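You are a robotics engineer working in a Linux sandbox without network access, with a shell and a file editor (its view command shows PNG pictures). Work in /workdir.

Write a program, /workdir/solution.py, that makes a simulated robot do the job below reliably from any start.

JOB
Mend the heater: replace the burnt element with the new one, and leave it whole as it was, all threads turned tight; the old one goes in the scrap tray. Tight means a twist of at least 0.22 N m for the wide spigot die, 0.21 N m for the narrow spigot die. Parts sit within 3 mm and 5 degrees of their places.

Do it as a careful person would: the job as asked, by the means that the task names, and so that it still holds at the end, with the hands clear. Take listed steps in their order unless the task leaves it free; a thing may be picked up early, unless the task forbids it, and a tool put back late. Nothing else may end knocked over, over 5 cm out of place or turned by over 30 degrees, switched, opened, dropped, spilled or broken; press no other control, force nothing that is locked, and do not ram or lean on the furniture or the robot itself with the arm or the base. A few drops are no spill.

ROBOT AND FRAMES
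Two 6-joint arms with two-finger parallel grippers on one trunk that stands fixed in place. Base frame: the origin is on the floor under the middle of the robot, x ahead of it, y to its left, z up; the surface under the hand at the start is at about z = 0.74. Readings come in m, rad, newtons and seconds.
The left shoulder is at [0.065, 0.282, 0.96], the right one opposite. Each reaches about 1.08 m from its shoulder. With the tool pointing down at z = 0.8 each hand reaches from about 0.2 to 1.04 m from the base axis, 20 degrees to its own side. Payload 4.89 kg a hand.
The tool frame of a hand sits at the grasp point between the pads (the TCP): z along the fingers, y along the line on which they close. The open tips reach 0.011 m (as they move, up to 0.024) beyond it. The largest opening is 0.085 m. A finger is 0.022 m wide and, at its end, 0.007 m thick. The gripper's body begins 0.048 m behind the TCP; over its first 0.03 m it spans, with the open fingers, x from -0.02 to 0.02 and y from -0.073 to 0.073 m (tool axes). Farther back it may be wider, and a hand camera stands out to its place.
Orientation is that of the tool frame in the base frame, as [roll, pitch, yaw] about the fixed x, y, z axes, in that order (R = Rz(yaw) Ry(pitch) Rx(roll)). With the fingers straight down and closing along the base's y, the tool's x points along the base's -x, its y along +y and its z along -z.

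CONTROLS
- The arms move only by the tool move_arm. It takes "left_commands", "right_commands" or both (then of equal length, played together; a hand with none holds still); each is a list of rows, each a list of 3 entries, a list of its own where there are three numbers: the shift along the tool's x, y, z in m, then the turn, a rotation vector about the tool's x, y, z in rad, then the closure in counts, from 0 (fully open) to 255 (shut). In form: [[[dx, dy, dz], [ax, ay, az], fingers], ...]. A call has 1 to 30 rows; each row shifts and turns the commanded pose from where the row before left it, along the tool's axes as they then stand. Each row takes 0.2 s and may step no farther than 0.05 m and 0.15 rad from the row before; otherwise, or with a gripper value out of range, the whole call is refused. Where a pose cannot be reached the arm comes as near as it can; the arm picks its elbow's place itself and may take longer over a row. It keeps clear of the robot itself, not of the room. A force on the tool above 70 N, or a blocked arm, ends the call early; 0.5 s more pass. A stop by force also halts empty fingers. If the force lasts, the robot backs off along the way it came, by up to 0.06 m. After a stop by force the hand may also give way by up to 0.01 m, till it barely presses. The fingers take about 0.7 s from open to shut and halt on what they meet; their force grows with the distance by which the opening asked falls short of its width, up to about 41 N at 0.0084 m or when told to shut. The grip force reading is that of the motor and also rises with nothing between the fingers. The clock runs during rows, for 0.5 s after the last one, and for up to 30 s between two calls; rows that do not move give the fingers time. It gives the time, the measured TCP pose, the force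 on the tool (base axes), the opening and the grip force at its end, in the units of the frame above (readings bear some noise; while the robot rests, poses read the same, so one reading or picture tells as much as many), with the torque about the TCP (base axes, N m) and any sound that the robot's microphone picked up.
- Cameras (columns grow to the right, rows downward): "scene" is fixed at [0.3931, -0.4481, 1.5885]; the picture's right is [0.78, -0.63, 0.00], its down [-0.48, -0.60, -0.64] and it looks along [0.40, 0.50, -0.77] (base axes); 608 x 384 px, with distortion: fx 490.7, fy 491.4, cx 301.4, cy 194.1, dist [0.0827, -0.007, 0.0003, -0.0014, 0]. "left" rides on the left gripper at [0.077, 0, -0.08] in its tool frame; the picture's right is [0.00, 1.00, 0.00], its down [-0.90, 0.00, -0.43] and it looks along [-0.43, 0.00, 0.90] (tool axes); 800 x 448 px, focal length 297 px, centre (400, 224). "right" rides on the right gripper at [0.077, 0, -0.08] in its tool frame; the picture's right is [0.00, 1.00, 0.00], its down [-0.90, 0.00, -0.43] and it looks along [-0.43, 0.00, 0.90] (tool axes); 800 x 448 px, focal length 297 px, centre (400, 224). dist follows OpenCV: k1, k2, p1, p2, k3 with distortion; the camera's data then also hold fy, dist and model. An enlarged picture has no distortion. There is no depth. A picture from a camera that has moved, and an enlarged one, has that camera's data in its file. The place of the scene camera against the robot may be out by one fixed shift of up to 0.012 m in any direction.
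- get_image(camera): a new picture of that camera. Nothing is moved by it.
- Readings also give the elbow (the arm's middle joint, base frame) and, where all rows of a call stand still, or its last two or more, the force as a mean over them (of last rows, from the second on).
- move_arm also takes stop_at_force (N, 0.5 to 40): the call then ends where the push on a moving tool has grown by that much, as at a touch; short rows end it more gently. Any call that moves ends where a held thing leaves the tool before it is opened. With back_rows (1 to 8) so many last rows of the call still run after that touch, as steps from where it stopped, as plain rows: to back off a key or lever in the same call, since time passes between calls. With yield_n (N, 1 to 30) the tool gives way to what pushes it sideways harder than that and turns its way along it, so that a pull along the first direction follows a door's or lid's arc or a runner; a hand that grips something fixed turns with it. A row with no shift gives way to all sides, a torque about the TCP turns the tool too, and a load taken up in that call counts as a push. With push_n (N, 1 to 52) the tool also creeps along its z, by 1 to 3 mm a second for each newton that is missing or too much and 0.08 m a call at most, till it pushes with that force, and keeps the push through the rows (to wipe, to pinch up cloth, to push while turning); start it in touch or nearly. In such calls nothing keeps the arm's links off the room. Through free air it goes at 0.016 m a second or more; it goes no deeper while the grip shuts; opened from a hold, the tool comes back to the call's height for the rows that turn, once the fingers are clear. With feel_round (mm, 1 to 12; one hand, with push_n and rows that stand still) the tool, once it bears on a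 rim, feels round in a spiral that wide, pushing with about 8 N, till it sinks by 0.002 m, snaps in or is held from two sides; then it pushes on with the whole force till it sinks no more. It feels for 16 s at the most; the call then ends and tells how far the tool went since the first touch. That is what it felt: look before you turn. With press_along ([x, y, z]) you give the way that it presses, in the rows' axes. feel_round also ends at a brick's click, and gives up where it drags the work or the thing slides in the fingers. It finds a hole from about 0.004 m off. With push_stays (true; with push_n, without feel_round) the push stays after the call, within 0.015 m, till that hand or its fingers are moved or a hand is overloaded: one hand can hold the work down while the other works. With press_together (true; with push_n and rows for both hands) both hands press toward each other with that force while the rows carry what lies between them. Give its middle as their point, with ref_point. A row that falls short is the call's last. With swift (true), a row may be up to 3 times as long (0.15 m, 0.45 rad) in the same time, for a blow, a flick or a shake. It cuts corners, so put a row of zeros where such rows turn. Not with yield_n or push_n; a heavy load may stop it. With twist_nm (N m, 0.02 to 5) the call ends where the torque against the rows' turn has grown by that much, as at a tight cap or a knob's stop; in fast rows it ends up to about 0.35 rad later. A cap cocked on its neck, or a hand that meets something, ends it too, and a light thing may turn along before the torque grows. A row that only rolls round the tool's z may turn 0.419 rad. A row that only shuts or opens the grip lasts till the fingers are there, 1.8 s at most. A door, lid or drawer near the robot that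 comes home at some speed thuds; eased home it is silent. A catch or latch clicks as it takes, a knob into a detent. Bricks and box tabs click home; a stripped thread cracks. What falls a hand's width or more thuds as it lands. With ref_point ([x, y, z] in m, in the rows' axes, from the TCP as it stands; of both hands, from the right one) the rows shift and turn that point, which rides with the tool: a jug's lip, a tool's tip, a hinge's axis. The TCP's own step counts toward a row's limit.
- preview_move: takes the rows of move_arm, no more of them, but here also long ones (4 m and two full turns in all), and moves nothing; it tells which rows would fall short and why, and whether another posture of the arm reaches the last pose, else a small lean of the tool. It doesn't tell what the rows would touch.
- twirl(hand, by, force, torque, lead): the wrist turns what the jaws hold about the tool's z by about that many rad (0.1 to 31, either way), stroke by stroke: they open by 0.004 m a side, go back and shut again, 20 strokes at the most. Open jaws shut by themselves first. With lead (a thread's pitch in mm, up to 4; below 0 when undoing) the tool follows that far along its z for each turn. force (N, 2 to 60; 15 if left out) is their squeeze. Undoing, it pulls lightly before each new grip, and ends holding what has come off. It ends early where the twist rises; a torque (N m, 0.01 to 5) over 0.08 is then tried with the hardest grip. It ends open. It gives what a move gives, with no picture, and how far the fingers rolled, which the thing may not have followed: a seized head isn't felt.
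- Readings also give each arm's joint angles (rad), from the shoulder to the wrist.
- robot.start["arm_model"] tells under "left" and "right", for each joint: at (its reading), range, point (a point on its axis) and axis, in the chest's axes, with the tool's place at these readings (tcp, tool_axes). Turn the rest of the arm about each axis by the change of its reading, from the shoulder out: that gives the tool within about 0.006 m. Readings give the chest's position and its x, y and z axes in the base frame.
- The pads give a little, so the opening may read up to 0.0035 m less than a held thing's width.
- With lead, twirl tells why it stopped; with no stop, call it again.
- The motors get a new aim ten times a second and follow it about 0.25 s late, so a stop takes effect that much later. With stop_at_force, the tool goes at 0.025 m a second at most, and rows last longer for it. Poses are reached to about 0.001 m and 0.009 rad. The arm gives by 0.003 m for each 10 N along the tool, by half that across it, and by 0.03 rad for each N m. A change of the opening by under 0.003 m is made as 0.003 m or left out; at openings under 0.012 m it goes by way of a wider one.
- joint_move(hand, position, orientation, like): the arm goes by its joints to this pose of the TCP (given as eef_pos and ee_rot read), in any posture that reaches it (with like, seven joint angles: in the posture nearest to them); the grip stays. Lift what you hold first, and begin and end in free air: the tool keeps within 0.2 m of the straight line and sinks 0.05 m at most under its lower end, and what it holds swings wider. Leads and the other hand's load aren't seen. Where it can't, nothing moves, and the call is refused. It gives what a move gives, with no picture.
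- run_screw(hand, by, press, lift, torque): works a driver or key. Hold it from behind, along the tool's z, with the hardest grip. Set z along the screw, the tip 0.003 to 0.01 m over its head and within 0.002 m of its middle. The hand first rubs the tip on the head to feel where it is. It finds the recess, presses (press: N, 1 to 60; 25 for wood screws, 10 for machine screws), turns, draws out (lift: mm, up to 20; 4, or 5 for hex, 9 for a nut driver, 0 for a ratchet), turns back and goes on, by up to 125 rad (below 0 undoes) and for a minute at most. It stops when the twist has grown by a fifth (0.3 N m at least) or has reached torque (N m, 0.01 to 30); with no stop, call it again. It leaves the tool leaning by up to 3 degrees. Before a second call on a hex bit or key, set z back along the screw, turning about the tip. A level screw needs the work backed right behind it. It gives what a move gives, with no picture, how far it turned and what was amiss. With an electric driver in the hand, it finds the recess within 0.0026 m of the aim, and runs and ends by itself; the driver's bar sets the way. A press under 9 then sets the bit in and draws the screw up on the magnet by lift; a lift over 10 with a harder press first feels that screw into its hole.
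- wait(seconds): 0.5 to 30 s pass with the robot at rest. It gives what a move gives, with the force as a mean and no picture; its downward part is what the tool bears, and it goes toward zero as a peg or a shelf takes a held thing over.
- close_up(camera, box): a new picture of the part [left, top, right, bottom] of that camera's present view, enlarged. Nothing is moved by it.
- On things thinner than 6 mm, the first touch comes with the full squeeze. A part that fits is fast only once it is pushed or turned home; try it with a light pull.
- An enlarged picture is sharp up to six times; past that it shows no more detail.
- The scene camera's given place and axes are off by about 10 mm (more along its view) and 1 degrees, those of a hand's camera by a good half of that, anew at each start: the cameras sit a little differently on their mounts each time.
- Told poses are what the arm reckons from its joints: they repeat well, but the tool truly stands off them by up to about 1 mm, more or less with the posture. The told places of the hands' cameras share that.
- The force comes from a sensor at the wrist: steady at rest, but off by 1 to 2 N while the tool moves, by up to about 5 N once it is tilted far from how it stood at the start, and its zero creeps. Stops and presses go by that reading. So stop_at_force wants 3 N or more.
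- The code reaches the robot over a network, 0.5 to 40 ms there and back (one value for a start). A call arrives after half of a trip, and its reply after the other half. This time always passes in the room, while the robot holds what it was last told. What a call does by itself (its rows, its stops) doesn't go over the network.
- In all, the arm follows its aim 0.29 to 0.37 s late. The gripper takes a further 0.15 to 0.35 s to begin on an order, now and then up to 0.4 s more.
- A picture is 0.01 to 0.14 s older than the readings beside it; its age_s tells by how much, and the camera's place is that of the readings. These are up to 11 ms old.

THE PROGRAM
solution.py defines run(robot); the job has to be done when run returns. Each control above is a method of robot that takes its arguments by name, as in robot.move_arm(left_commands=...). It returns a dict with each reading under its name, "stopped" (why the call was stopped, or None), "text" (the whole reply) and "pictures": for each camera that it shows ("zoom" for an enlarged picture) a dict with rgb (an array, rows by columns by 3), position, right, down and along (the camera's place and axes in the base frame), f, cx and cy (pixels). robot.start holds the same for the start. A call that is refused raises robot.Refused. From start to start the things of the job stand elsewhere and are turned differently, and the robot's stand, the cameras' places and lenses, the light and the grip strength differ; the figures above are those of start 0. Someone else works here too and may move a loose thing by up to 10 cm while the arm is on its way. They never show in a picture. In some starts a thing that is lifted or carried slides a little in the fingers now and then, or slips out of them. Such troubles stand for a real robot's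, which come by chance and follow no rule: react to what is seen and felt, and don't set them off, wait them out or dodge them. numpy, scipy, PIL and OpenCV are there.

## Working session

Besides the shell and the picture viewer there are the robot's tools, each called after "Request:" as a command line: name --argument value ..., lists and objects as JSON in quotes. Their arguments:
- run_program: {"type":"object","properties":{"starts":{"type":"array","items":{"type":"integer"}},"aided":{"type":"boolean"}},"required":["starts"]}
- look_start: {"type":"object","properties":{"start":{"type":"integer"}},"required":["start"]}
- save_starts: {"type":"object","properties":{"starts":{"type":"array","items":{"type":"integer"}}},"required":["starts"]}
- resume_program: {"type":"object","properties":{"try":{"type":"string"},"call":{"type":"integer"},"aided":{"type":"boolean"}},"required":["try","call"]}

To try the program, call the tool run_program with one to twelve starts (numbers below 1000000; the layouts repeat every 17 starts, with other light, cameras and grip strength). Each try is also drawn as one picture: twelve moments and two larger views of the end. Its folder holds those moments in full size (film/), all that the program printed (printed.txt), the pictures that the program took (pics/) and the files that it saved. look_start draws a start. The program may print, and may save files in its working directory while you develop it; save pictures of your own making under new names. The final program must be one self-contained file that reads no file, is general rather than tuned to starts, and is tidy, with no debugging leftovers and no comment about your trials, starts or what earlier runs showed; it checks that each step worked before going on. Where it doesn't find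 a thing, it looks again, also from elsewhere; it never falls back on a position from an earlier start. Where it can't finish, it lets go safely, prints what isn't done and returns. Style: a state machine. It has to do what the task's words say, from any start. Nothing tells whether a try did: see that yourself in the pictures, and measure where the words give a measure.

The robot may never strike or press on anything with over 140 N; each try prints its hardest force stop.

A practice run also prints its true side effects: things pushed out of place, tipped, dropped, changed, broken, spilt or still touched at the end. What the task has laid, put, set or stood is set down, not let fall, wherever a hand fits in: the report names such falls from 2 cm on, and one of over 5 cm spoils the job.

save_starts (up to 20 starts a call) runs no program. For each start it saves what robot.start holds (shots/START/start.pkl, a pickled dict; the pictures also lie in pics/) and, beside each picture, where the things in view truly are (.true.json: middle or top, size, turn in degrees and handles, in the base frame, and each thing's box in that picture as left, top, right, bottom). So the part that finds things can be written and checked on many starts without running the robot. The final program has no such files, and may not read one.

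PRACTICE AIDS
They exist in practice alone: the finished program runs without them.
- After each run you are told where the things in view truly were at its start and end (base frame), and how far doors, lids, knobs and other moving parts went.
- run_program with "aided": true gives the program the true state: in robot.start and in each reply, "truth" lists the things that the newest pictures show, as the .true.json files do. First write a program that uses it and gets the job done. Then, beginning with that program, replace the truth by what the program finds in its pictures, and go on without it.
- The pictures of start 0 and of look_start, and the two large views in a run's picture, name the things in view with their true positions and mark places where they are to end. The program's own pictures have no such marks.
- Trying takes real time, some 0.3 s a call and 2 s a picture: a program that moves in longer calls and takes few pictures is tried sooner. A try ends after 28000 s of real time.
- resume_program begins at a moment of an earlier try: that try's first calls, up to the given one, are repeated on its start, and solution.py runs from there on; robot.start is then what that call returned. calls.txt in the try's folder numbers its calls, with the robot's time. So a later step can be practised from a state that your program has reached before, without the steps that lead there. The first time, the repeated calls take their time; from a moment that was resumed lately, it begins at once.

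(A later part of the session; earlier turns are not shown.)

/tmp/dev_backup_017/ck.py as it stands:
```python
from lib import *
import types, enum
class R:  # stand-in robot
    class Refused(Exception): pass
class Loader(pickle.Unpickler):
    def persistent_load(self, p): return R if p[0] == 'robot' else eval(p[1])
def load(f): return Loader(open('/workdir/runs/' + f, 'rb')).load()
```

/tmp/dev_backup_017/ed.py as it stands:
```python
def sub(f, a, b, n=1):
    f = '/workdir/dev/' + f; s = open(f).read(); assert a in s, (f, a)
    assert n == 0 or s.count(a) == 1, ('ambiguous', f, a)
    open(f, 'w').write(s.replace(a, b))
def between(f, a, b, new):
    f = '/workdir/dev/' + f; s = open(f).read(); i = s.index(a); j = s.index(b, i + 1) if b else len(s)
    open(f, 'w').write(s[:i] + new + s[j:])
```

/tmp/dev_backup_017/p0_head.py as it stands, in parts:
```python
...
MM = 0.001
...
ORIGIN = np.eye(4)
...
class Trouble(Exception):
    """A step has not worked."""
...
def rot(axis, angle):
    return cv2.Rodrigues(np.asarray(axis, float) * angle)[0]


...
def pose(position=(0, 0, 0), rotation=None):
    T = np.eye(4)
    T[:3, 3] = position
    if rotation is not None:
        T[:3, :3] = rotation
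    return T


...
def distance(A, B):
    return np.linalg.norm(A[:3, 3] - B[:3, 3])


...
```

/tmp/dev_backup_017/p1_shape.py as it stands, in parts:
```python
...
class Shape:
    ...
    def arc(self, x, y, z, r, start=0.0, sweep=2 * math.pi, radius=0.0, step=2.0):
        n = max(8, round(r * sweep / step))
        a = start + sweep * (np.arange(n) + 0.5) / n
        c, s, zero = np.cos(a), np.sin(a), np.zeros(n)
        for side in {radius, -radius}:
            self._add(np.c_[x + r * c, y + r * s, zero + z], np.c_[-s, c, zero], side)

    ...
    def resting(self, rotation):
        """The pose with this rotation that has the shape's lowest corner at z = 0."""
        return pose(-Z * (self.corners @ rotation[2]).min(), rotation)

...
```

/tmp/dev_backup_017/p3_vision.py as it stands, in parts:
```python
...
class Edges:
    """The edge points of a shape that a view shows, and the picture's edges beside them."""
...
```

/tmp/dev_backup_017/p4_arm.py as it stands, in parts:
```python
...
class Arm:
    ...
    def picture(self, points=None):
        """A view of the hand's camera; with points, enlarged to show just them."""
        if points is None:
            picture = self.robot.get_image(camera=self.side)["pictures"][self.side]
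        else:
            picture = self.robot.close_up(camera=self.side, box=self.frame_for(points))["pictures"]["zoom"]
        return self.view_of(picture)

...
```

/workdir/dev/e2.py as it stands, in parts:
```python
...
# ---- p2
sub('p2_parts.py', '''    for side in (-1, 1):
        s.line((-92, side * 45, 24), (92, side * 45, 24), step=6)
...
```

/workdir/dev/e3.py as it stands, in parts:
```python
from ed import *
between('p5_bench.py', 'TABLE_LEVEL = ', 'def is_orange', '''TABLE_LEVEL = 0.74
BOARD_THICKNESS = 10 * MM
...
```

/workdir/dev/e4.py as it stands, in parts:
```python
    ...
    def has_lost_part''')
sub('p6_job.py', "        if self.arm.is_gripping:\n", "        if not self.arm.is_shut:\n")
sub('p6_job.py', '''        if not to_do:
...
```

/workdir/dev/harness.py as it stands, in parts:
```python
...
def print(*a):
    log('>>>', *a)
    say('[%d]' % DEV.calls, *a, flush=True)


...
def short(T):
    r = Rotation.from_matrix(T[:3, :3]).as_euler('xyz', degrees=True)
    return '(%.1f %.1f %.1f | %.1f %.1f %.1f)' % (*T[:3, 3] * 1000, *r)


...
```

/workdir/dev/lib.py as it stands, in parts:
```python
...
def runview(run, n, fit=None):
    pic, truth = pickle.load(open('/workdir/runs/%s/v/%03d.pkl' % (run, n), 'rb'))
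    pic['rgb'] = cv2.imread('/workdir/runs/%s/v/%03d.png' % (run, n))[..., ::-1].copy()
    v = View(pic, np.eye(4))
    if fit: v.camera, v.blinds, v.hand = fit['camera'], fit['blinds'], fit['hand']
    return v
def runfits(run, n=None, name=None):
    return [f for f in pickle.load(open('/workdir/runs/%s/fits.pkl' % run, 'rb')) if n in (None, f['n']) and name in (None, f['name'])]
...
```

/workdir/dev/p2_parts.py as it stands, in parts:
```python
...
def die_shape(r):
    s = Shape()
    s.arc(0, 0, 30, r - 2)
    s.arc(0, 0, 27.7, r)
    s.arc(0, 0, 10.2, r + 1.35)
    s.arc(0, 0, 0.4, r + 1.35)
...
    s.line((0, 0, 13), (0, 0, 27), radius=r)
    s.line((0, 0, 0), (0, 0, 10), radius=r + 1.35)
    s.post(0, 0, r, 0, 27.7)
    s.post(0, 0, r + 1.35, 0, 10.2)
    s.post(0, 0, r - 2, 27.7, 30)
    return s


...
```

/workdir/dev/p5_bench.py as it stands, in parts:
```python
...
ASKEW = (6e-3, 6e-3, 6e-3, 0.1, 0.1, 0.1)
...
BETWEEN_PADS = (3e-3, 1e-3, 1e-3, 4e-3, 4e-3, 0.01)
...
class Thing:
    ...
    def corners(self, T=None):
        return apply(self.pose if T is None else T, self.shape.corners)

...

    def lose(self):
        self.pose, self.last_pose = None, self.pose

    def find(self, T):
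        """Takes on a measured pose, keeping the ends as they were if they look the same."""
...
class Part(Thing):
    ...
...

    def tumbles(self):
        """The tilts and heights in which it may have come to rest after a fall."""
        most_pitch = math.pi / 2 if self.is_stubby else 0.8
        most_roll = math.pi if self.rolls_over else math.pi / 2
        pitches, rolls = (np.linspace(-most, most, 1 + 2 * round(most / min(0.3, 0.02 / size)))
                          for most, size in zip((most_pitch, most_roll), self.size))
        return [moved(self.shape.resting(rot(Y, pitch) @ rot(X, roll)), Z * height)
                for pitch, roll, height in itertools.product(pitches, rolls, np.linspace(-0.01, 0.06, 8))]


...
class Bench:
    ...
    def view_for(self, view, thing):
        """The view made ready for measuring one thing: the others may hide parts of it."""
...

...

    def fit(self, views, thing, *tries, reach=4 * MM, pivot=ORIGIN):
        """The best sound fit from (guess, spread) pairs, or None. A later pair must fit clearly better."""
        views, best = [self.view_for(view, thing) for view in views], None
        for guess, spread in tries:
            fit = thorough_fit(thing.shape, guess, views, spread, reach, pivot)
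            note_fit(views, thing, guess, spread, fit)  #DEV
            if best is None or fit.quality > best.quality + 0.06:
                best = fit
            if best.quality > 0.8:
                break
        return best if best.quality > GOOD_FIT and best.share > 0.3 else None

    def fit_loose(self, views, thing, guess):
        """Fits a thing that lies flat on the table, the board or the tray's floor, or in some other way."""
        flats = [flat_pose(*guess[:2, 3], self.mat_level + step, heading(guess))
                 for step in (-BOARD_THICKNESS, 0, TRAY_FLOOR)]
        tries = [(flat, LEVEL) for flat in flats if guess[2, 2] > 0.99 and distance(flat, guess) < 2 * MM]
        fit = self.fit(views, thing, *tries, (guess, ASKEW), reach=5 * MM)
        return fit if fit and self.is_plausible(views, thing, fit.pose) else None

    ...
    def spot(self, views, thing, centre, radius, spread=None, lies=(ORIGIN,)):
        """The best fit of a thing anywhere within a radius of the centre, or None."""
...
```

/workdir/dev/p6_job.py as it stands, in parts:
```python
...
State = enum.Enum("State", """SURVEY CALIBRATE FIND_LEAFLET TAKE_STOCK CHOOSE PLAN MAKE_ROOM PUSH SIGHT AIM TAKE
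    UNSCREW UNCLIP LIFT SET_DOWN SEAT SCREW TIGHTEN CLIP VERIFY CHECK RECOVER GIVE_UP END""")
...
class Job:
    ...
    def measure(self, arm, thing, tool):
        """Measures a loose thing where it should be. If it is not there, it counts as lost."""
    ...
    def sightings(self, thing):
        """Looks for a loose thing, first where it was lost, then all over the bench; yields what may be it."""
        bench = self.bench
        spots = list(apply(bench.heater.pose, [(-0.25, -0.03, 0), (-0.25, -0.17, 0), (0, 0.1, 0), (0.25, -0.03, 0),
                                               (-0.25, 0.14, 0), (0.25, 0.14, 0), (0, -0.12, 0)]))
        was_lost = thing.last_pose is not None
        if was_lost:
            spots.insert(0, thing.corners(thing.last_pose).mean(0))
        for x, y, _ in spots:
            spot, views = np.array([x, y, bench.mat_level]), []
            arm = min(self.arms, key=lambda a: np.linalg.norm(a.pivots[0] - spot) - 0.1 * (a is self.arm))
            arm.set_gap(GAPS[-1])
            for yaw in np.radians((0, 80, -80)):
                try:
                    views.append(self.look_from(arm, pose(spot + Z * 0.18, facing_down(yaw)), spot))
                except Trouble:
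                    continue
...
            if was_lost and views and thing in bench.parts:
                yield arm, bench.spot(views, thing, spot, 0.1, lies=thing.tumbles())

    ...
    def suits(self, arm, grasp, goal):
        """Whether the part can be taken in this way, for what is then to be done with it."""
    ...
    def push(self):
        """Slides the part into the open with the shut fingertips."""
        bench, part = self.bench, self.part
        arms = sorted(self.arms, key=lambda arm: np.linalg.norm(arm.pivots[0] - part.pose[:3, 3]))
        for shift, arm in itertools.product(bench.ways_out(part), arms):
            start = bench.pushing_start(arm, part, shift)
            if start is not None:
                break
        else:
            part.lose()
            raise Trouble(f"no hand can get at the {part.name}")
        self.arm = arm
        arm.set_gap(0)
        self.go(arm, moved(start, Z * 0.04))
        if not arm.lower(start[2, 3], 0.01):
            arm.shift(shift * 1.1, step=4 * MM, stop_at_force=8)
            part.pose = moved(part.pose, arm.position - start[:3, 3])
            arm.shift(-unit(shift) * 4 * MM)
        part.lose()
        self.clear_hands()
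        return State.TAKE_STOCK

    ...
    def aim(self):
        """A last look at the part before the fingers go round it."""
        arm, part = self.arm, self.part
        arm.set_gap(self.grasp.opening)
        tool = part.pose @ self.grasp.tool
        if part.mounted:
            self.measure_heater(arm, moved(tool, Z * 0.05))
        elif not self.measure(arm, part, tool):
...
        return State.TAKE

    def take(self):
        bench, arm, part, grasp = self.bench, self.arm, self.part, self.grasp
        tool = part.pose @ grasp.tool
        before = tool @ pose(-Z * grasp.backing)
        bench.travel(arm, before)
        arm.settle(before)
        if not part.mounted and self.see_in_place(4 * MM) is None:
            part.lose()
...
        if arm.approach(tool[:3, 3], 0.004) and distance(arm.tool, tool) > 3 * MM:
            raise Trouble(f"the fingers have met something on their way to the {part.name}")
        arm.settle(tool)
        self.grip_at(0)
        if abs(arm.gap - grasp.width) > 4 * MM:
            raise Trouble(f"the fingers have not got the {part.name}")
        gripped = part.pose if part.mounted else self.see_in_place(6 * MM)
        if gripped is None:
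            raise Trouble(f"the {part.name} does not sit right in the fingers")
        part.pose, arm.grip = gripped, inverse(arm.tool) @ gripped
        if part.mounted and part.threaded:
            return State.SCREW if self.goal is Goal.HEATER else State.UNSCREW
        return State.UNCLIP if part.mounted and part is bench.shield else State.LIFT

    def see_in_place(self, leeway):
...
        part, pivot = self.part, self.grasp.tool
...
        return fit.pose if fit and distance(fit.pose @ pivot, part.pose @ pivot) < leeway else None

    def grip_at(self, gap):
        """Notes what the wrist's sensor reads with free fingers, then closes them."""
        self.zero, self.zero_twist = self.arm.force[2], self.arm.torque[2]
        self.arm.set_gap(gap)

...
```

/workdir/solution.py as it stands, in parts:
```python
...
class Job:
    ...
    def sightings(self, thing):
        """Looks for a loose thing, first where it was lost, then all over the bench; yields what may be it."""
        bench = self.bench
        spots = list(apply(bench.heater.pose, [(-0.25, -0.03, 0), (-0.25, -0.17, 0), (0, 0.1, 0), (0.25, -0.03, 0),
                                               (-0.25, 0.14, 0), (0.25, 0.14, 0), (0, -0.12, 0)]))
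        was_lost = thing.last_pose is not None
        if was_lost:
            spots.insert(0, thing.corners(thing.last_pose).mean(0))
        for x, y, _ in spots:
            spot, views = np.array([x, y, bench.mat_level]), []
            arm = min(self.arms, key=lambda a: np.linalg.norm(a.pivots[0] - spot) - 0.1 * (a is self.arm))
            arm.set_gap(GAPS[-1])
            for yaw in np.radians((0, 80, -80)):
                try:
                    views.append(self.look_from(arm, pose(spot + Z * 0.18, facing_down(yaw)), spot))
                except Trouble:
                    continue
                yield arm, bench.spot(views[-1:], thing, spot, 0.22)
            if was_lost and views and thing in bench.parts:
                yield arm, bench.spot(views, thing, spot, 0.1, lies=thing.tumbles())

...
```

View /workdir/pics/a.png

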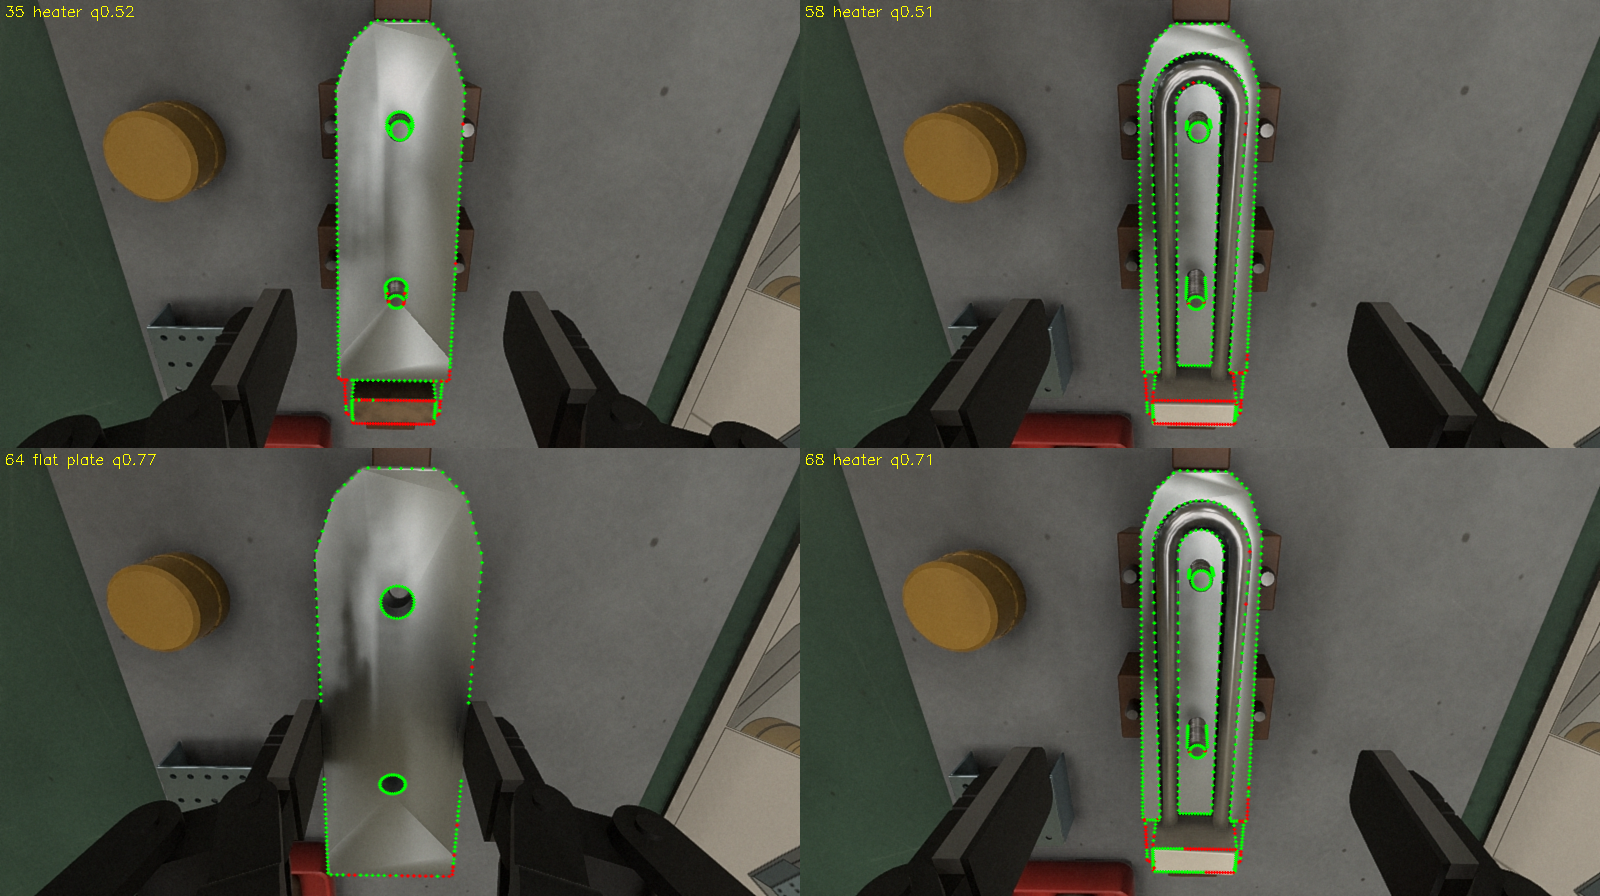

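```bash
cd /workdir/dev; grep -c "share_in_sight" p5_bench.py; python3 - <<'E'
from ed import *
sub('p2_parts.py', '''    s.arc(0, 0, 0.4, r + 1.35)
''', '''    s.arc(0, 0, 0.4, r + 1.35)
    s.arc(0, 0, 0, 4.3, step=1)
''')
sub('p5_bench.py', '''    def lose(self):
''', '''    def rests(self):
        """How it may lie on a level surface."""
        return [ORIGIN]

    def lose(self):
''')
sub('p5_bench.py', '''    def tumbles(self):
''', '''    def rests(self):
        if self.last_pose is None or not self.rolls_over:
            return [ORIGIN]
        turns = [rot(X, k * math.pi / 2) for k in range(4)] + [rot(Y, math.pi / 2)] * self.is_stubby
        return [self.shape.resting(R) for R in turns]

    def tumbles(self):
''')
sub('p5_bench.py', '''    def fit(self, views, thing, *tries''', '''    def share_in_sight(self, view, thing):
        edges = Edges(self.view_for(view, thing), thing.shape, thing.pose, 1 * MM)
        return edges.count / edges.facing

    def fit(self, views, thing, *tries''')
sub('p6_job.py', "yield arm, bench.spot(views[-1:], thing, spot, 0.22)", "yield arm, bench.spot(views[-1:], thing, spot, 0.22, lies=thing.rests())")
between('p6_job.py', "        elif not self.measure(arm, part, tool):", "    def take(self):", '''        elif not self.measure(arm, part, tool):
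            raise Trouble(f"the {part.name} is not where it was")
        if not self.suits(arm, self.grasp, self.goal):
            raise Trouble(f"the {part.name} cannot be taken as planned")
        return State.TAKE

''')
sub('p6_job.py', '''            part.lose()
            return State.TAKE_STOCK
        if arm.approach''', '''            part.lose()
            raise Trouble(f"the {part.name} is not before the fingers")
        if arm.approach''')
between('p6_job.py', "    def see_in_place", "    def grip_at", '''    def see_in_place(self, leeway):
        """The pose of the part that is being taken, or None if it is seen to be no longer about where it was."""
        part, pivot = self.part, self.grasp.tool
        view = self.arm.picture(part.corners())
        if self.bench.share_in_sight(view, part) < 0.38:
            return part.pose
        fit = self.bench.fit([view], part, (part.pose, BETWEEN_PADS), (part.pose, ASKEW), reach=5 * MM, pivot=pivot)
        return fit.pose if fit and distance(fit.pose @ pivot, part.pose @ pivot) < leeway else None

''')
E
cat > trest.py <<'E'
from ck import *
import time
job,*_=load('018_start108/ck/162_TAKE_STOCK.pkl'); b=job.bench; w=b.wide; w.shape=die_shape(19.55)
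def V(n): 
    f=runfits('018_start108',n)[0]; return runview('018_start108',n,f)
F=pickle.load(open('/workdir/runs/018_start108/fits.pkl','rb')); runfits=lambda r,n:[f for f in F if f['n']==n]
for n in (27,30,33,39,42,45):
    t=time.time(); f=b.spot([V(n)],w,(.68,.04,.75),.22,lies=w.rests()); print(n, f and ('%.2f'%f.quality, short(f.pose)), '%.1fs'%(time.time()-t))
T=pose((.605,.0603,.78),rot(Y,math.pi))
for ns in ((34,35),(36,37),(50,51)): print(ns, b.fit_loose([V(n) for n in ns],w,T).quality)
w.pose=T; print(b.share_in_sight(V(38),w))
E
OMP_NUM_THREADS=1 python3 trest.py
```

```text
0
27 ('0.92', '(605.4 60.4 778.0 | 179.2 -1.1 0.0)') 0.3s
30 ('0.44', '(604.9 60.5 759.6 | 1.5 -5.9 96.8)') 0.8s
33 None 0.9s
39 ('0.75', '(605.3 60.2 779.3 | -179.7 0.6 167.1)') 0.4s
42 ('0.57', '(605.7 64.8 761.8 | -8.0 -13.9 111.8)') 0.8s
45 ('0.47', '(605.0 60.4 760.6 | 3.7 4.9 138.6)') 0.9s
(34, 35) 0.6594019984270916
(36, 37) 0.6475426314400332
(50, 51) 0.6424718604812891
0.26732673267326734
```

```bash
cd /workdir && ls dev runs | head -80 && cat dev/p0_head.py dev/p1_shape.py dev/p2_parts.py
```

```text
dev:
b1.py
b2.py
b3.py
b4.py
b5.py
base.py
build.py
bundle.py
cal1.pkl
chaos.py
ck.py
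e1.py
e2.py
e3.py
e4.py
ed.py
grid.py
harness.py
lg.py
lib.py
old
p0_head.py
p1_shape.py
p2_parts.py
p3_vision.py
p4_arm.py
p5_bench.py
p6_job.py
qs.py
seats.py
showfit.py
t1.py
t2.py
t3.py
t4.py
t5.py
t6.py
t7.py
t8.py
t9.py
tcal.py
tdrop.py
tflip.py
trest.py
why.py
x1.py

runs:
002_start1
003_start1
004_start1
005_start1
006_start1
007_start1
008_start1
009_start1
010_start1
011_start1
012_start1
013_start1
014_start12
014_start14
014_start2
014_start6
015_start0
015_start10
015_start12
015_start13
015_start14
015_start15
015_start2
015_start4
016_start0
016_start10
016_start12
016_start13
016_start14
016_start15
import collections
import copy
import enum
import functools
import itertools
import math

import cv2
import numpy as np
from scipy.optimize import least_squares
from scipy.spatial.transform import Rotation

MM = 0.001
X, Y, Z = np.eye(3)
ORIGIN = np.eye(4)
DOWN = np.diag([-1.0, 1.0, -1.0])

# The gripper: closure counts, the openings they give, and the fingertips' reach beyond the tool point.
CLOSURES = (255, 200, 160, 140, 120, 100, 80, 40, 0)
GAPS = np.array([0, 18.5, 31.2, 38.5, 45.1, 52.4, 58.3, 72.4, 85.1]) * MM
TIP_REACHES = np.array([24.2, 24.1, 23.6, 22.8, 21.7, 20.4, 19.4, 15.5, 10.9]) * MM


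class Trouble(Exception):
    """A step has not worked."""


# ---------------------------------------------------------------- poses

def rot(axis, angle):
    return cv2.Rodrigues(np.asarray(axis, float) * angle)[0]


def rotvec(R):
    return Rotation.from_matrix(R).as_rotvec()


def pose(position=(0, 0, 0), rotation=None):
    T = np.eye(4)
    T[:3, 3] = position
    if rotation is not None:
        T[:3, :3] = rotation
    return T


def flat_pose(x, y, z, yaw=0.0):
    return pose((x, y, z), rot((0, 0, 1), yaw))


def facing_down(yaw):
    return rot(Z, yaw) @ DOWN


def nudge(step):
    """The pose for a 6-vector of shift and rotation vector."""
    return pose(step[:3], rot(step[3:], 1))


def offset(A, B):
    """The 6-vector that takes pose A to pose B, in A's axes."""
    D = inverse(A) @ B
    return np.r_[D[:3, 3], rotvec(D[:3, :3])]


def inverse(T):
    return pose(-T[:3, :3].T @ T[:3, 3], T[:3, :3].T)


def moved(T, shift):
    return pose(T[:3, 3] + shift, T[:3, :3])


def turned(T, rotation, centre):
    return pose(centre + rotation @ (T[:3, 3] - centre), rotation @ T[:3, :3])


def apply(T, points):
    return np.asarray(points, float) @ T[:3, :3].T + T[:3, 3]


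def distance(A, B):
    return np.linalg.norm(A[:3, 3] - B[:3, 3])


def heading(T):
    return math.atan2(-T[0, 1], T[1, 1])


def swing(a, b):
    """The rotation vector that takes direction a to direction b the shortest way."""
    axis = np.cross(a, b)
    return unit(axis) * math.atan2(np.linalg.norm(axis), a @ b)


def wrap(angle):
    return (angle + math.pi) % (2 * math.pi) - math.pi


def unit(v):
    return v / np.maximum(np.linalg.norm(v, axis=-1, keepdims=True), 1e-12)


# ---------------------------------------------------------------- shapes

class Shape:
    """Edges, round rods and convex solids of a rigid thing. Built in mm, kept in m."""

    def __init__(self):
        self.points = np.zeros((0, 3))
        self.tangents = np.zeros((0, 3))
        self.radii = np.zeros(0)
        self.solids = []
        self.corners = np.zeros((0, 3))
        self.labels = []  #DEV

    def _add(self, points, tangents, radius=0.0):
        self.points = np.vstack([self.points, points * MM])
        self.tangents = np.vstack([self.tangents, unit(tangents)])
        self.radii = np.r_[self.radii, np.full(len(points), radius * MM)]
        self.labels += [len(set(self.labels))] * len(points)  #DEV

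    def line(self, a, b, radius=0.0, step=2.5):
        """A straight edge, or with a radius the two outlines of a rod."""
        a, b = np.array(a, float), np.array(b, float)
        n = max(1, round(np.linalg.norm(b - a) / step))
        points = a + np.outer((np.arange(n) + 0.5) / n, b - a)
        for r in {radius, -radius}:
            self._add(points, np.tile(b - a, (n, 1)), r)

    def rim(self, corners, z, closed=True, step=2.5):
        corners = [(x, y, z) for x, y in corners]
        for a, b in zip(corners, corners[1:] + corners[:closed]):
            self.line(a, b, step=step)

    def arc(self, x, y, z, r, start=0.0, sweep=2 * math.pi, radius=0.0, step=2.0):
        n = max(8, round(r * sweep / step))
        a = start + sweep * (np.arange(n) + 0.5) / n
        c, s, zero = np.cos(a), np.sin(a), np.zeros(n)
        for side in {radius, -radius}:
            self._add(np.c_[x + r * c, y + r * s, zero + z], np.c_[-s, c, zero], side)

    def prism(self, corners, low, high):
        """A convex solid over an anticlockwise outline; it hides the edges behind it."""
        a = np.array(corners, float) * MM
        d = unit(np.roll(a, -1, 0) - a)
        normals = np.c_[d[:, 1], -d[:, 0], np.zeros(len(a))]
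        sides = np.c_[normals, (normals[:, :2] * a).sum(1)]
        self.solids.append(np.vstack([sides, [0, 0, 1, high * MM], [0, 0, -1, -low * MM]]))
        for z in (low, high):
            self.corners = np.vstack([self.corners, np.c_[a, np.full(len(a), z * MM)]])
        return self

    def block(self, corners, low, high):
        """A prism with all its edges."""
        corners = [tuple(c) for c in corners]
        for z in (low, high):
            self.rim(corners, z, step=6)
        for x, y in corners:
            self.line((x, y, low), (x, y, high), step=6)
        self.prism(corners, low, high)

    def post(self, x, y, r, low, high):
        a = np.arange(16) * math.pi / 8
        self.prism(np.c_[x + r * np.cos(a), y + r * np.sin(a)], low, high)

    def join(self, other, T):
        self.points = np.vstack([self.points, apply(T, other.points)])
        self.tangents = np.vstack([self.tangents, other.tangents @ T[:3, :3].T])
        self.radii = np.r_[self.radii, other.radii]
        self.solids += other.solids_at(T)
        self.corners = np.vstack([self.corners, apply(T, other.corners)])
        self.labels += [l + 100 * (1 + max(self.labels + [-100]) // 100) for l in other.labels]  #DEV
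        return self

    def solids_at(self, T):
        return [move_solid(T, s) for s in self.solids]

    def resting(self, rotation):
        """The pose with this rotation that has the shape's lowest corner at z = 0."""
        return pose(-Z * (self.corners @ rotation[2]).min(), rotation)

    def seen_from(self, eye):
        """The edge points for an eye at this place in the shape's own frame."""
        sight = eye - self.points
        sight -= self.tangents * (sight * self.tangents).sum(1, keepdims=True)
        sine = np.abs(self.radii) / np.maximum(np.linalg.norm(sight, axis=1), 0.03)
        sight = unit(sight)
        across = np.cross(self.tangents, sight) * (self.radii * np.sqrt(1 - sine ** 2))[:, None]
        return self.points + across + sight * (np.abs(self.radii) * sine)[:, None]


def move_solid(T, planes):
    normals = planes[:, :3] @ T[:3, :3].T
    return np.c_[normals, planes[:, 3] + normals @ T[:3, 3]]


def hidden(points, eye, solids, skin):
    """Which points have a solid, grown by skin, between them and the eye."""
    out = np.zeros(len(points), bool)
    for planes in solids:
        outside = points @ planes[:, :3].T - planes[:, 3] - skin
        rate = (eye - points) @ planes[:, :3].T
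        t = -outside / np.where(np.abs(rate) < 1e-9, 1e-9, rate)
        enter = np.where(rate < 0, t, 0.0).max(1).clip(0)
        leave = np.where(rate >= 0, t, 1.0).min(1).clip(None, 1)
        out |= enter < leave
    return out


def clearance(points, solids):
    """About how far the nearest of the points stays outside the solids."""
    if not solids:
        return 1.0
    planes = np.vstack(solids)
    firsts = np.cumsum([0] + [len(s) for s in solids[:-1]])
    return np.maximum.reduceat(planes[:, :3] @ points.T - planes[:, 3:], firsts).min()


def box(x0, x1, y0, y1):
    return [(x0, y0), (x1, y0), (x1, y1), (x0, y1)]


def mirrored(half):
    """The anticlockwise outline whose left half, from tail to nose, is given."""
    return [(x, -y) for x, y in half] + half[::-1]


# The heater's frame: x towards its nose, z up, the origin under the wide die's stud.

STUD_PITCH = 66
PLATE_SIDE = [(-51.6, 26), (78, 21.3), (92, 15.6), (97.6, 8.8)]


def die_shape(r):
    s = Shape()
    s.arc(0, 0, 30, r - 2)
    s.arc(0, 0, 27.7, r)
    s.arc(0, 0, 10.2, r + 1.35)
    s.arc(0, 0, 0.4, r + 1.35)
    s.arc(0, 0, 0, 4.3, step=1)
    s.line((0, 0, 13), (0, 0, 27), radius=r)
    s.line((0, 0, 0), (0, 0, 10), radius=r + 1.35)
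    s.post(0, 0, r, 0, 27.7)
    s.post(0, 0, r + 1.35, 0, 10.2)
    s.post(0, 0, r - 2, 27.7, 30)
    return s


def plate_shape():
    s = Shape()
    outline = mirrored(PLATE_SIDE)
    s.rim(outline, 9.9)
    s.rim(outline, 0.3)
    for x in (0, STUD_PITCH):
        s.arc(x, 0, 10, 4.5, step=0.8)
    s.prism(outline, 0, 10)
    return s


def shield_shape():
    s = Shape()
    length, width, height = 25.85, 27.8, 22.5
    s.rim(box(-length, length, -width, width), height)
    for y in (-width, width):
        s.line((-length, y, 0), (length, y, 0))
        for x in (-length, length):
            s.line((x, y, 0), (x, y, 22))
    for x in (-19, 0, 19):
        for y in range(-20, 21, 10):
            s.arc(x, y, height, 1.9)
    s.prism(box(-length, length, -width, width), 21, height)
    s.prism(box(-length, length, -width, -26.6), 0, 22)
    s.prism(box(-length, length, 26.6, width), 0, 22)
    return s


def element_shape():
    s = Shape()
    block, bend = box(-7.9, 7.9, -19.8, 19.8), 140
    s.rim(block, 21.8, step=1.3)
    s.rim(block, 0.2)
    for x, y in block:
        s.line((x, y, 1), (x, y, 21))
    for y in (-13, 13):
        s.line((8, y, 4), (bend, y, 4), radius=4, step=7)
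        s.prism(box(8, bend + 10, y - 2.8, y + 2.8), 1.2, 6.8)
    s.arc(bend, 0, 4, 13, -math.pi / 2, math.pi, radius=4, step=3)
    s.prism(block, 0, 22)
    s.prism(box(bend + 10.2, bend + 15.8, -8, 8), 1.2, 6.8)
    return s


def stud_shape():
    s = Shape()
    s.arc(0, 0, 34, 3, step=0.8)
    s.line((0, 0, 15), (0, 0, 32), radius=4, step=1.5)
    s.post(0, 0, 3.7, 14, 33)
    return s


def grooved_shape():
    s = Shape()
    outline = mirrored([(-56.3, 26)] + PLATE_SIDE[1:])
    s.rim(outline, 13.8, closed=False)
    s.rim(outline, 0.2, closed=False)
    tail = [(-56.3, 26), (-96, 26), (-96, -26), (-56.3, -26)]
    s.rim(tail, 5.8, closed=False)
    s.rim(tail, 0.2, closed=False)
    for r, x in ((8.1, -51.8), (17.4, -56.3)):
        s.arc(71.4, 0, 14, r, -math.pi / 2, math.pi)
        for y in (-r, r):
            s.line((x, y, 14), (71.4, y, 14), step=4)
    s.line((-51.8, -8.1, 14), (-51.8, 8.1, 14), step=1.5)
    for y in (-1, 1):
        s.line((-56.3, 17.4 * y, 14), (-56.3, 26 * y, 14), step=1.5)
    for x in (0, STUD_PITCH):
        s.join(stud_shape(), pose((x * MM, 0, 0)))
    s.prism(outline, 0, 14)
    s.prism(box(-96, -56.3, -26, 26), 0, 6)
    return s


def tray_shape():
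    s = Shape()
    length, width = 104.5, 44.5
    for side in (-1, 1):
        for z in (0.5, 24.5):
            s.line((-92, side * width, z), (92, side * width, z), step=6)
            s.line((side * length, -33, z), (side * length, 33, z), step=3)
        s.prism(box(-length, length, *sorted((side * width, side * 41))), 0, 25)
        s.prism(box(*sorted((side * length, side * 101)), -width, width), 0, 25)
    return s


def leaflet_shape():
    """A card that leans back on a stand. The origin is the middle of its foot; x points back."""
    s = Shape()
    s.line((0, -211, 0), (0, 211, 0), step=12)
    for y in (-211, 211):
        s.line((0, y, 0), (140, y, 250), step=12)
    s.join(Shape().prism([(0, 0), (193, 0), (148, 265)], -211, 211), pose(rotation=rot(X, math.pi / 2)))
    return s


@functools.lru_cache(maxsize=None)
def hand_shape(gap):
    """The gripper, its camera and the wrist in the tool frame, at an opening in whole mm."""
    s, side = Shape(), Shape()
    y, tip = gap / 2, tip_reach(gap * MM) / MM
    for half_width, outline in (
            (11, [(y, tip), (y, tip - 38), (y + 7.5, tip - 38), (y + 7.5, tip)]),
            (14, [(y + 3, tip - 24), (y + 3, tip - 58), (y + 31, tip - 58), (y + 31, tip - 46), (y + 10, tip - 24)]),
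            (20, [(y + 18, tip - 45), (8, -80), (8, -100), (68, -100), (68, -84), (y + 31, tip - 48)])):
        for corners in (outline, [(-a, b) for a, b in outline[::-1]]):
            side.block(corners, -half_width, half_width)
    s.join(side, pose(rotation=np.array([Y, Z, X]).T))
    s.block(box(-20, 20, -42, 42), -80, -48)
    s.block(box(52, 116, -26, 26), -140, -68)
    ring = np.arange(12) * math.pi / 6
    s.block(np.c_[np.cos(ring), np.sin(ring)] * 50, -260, -80)
    return s


def tip_reach(gap):
    """How far the fingertips stand beyond the tool point."""
    return np.interp(gap, GAPS, TIP_REACHES)
```

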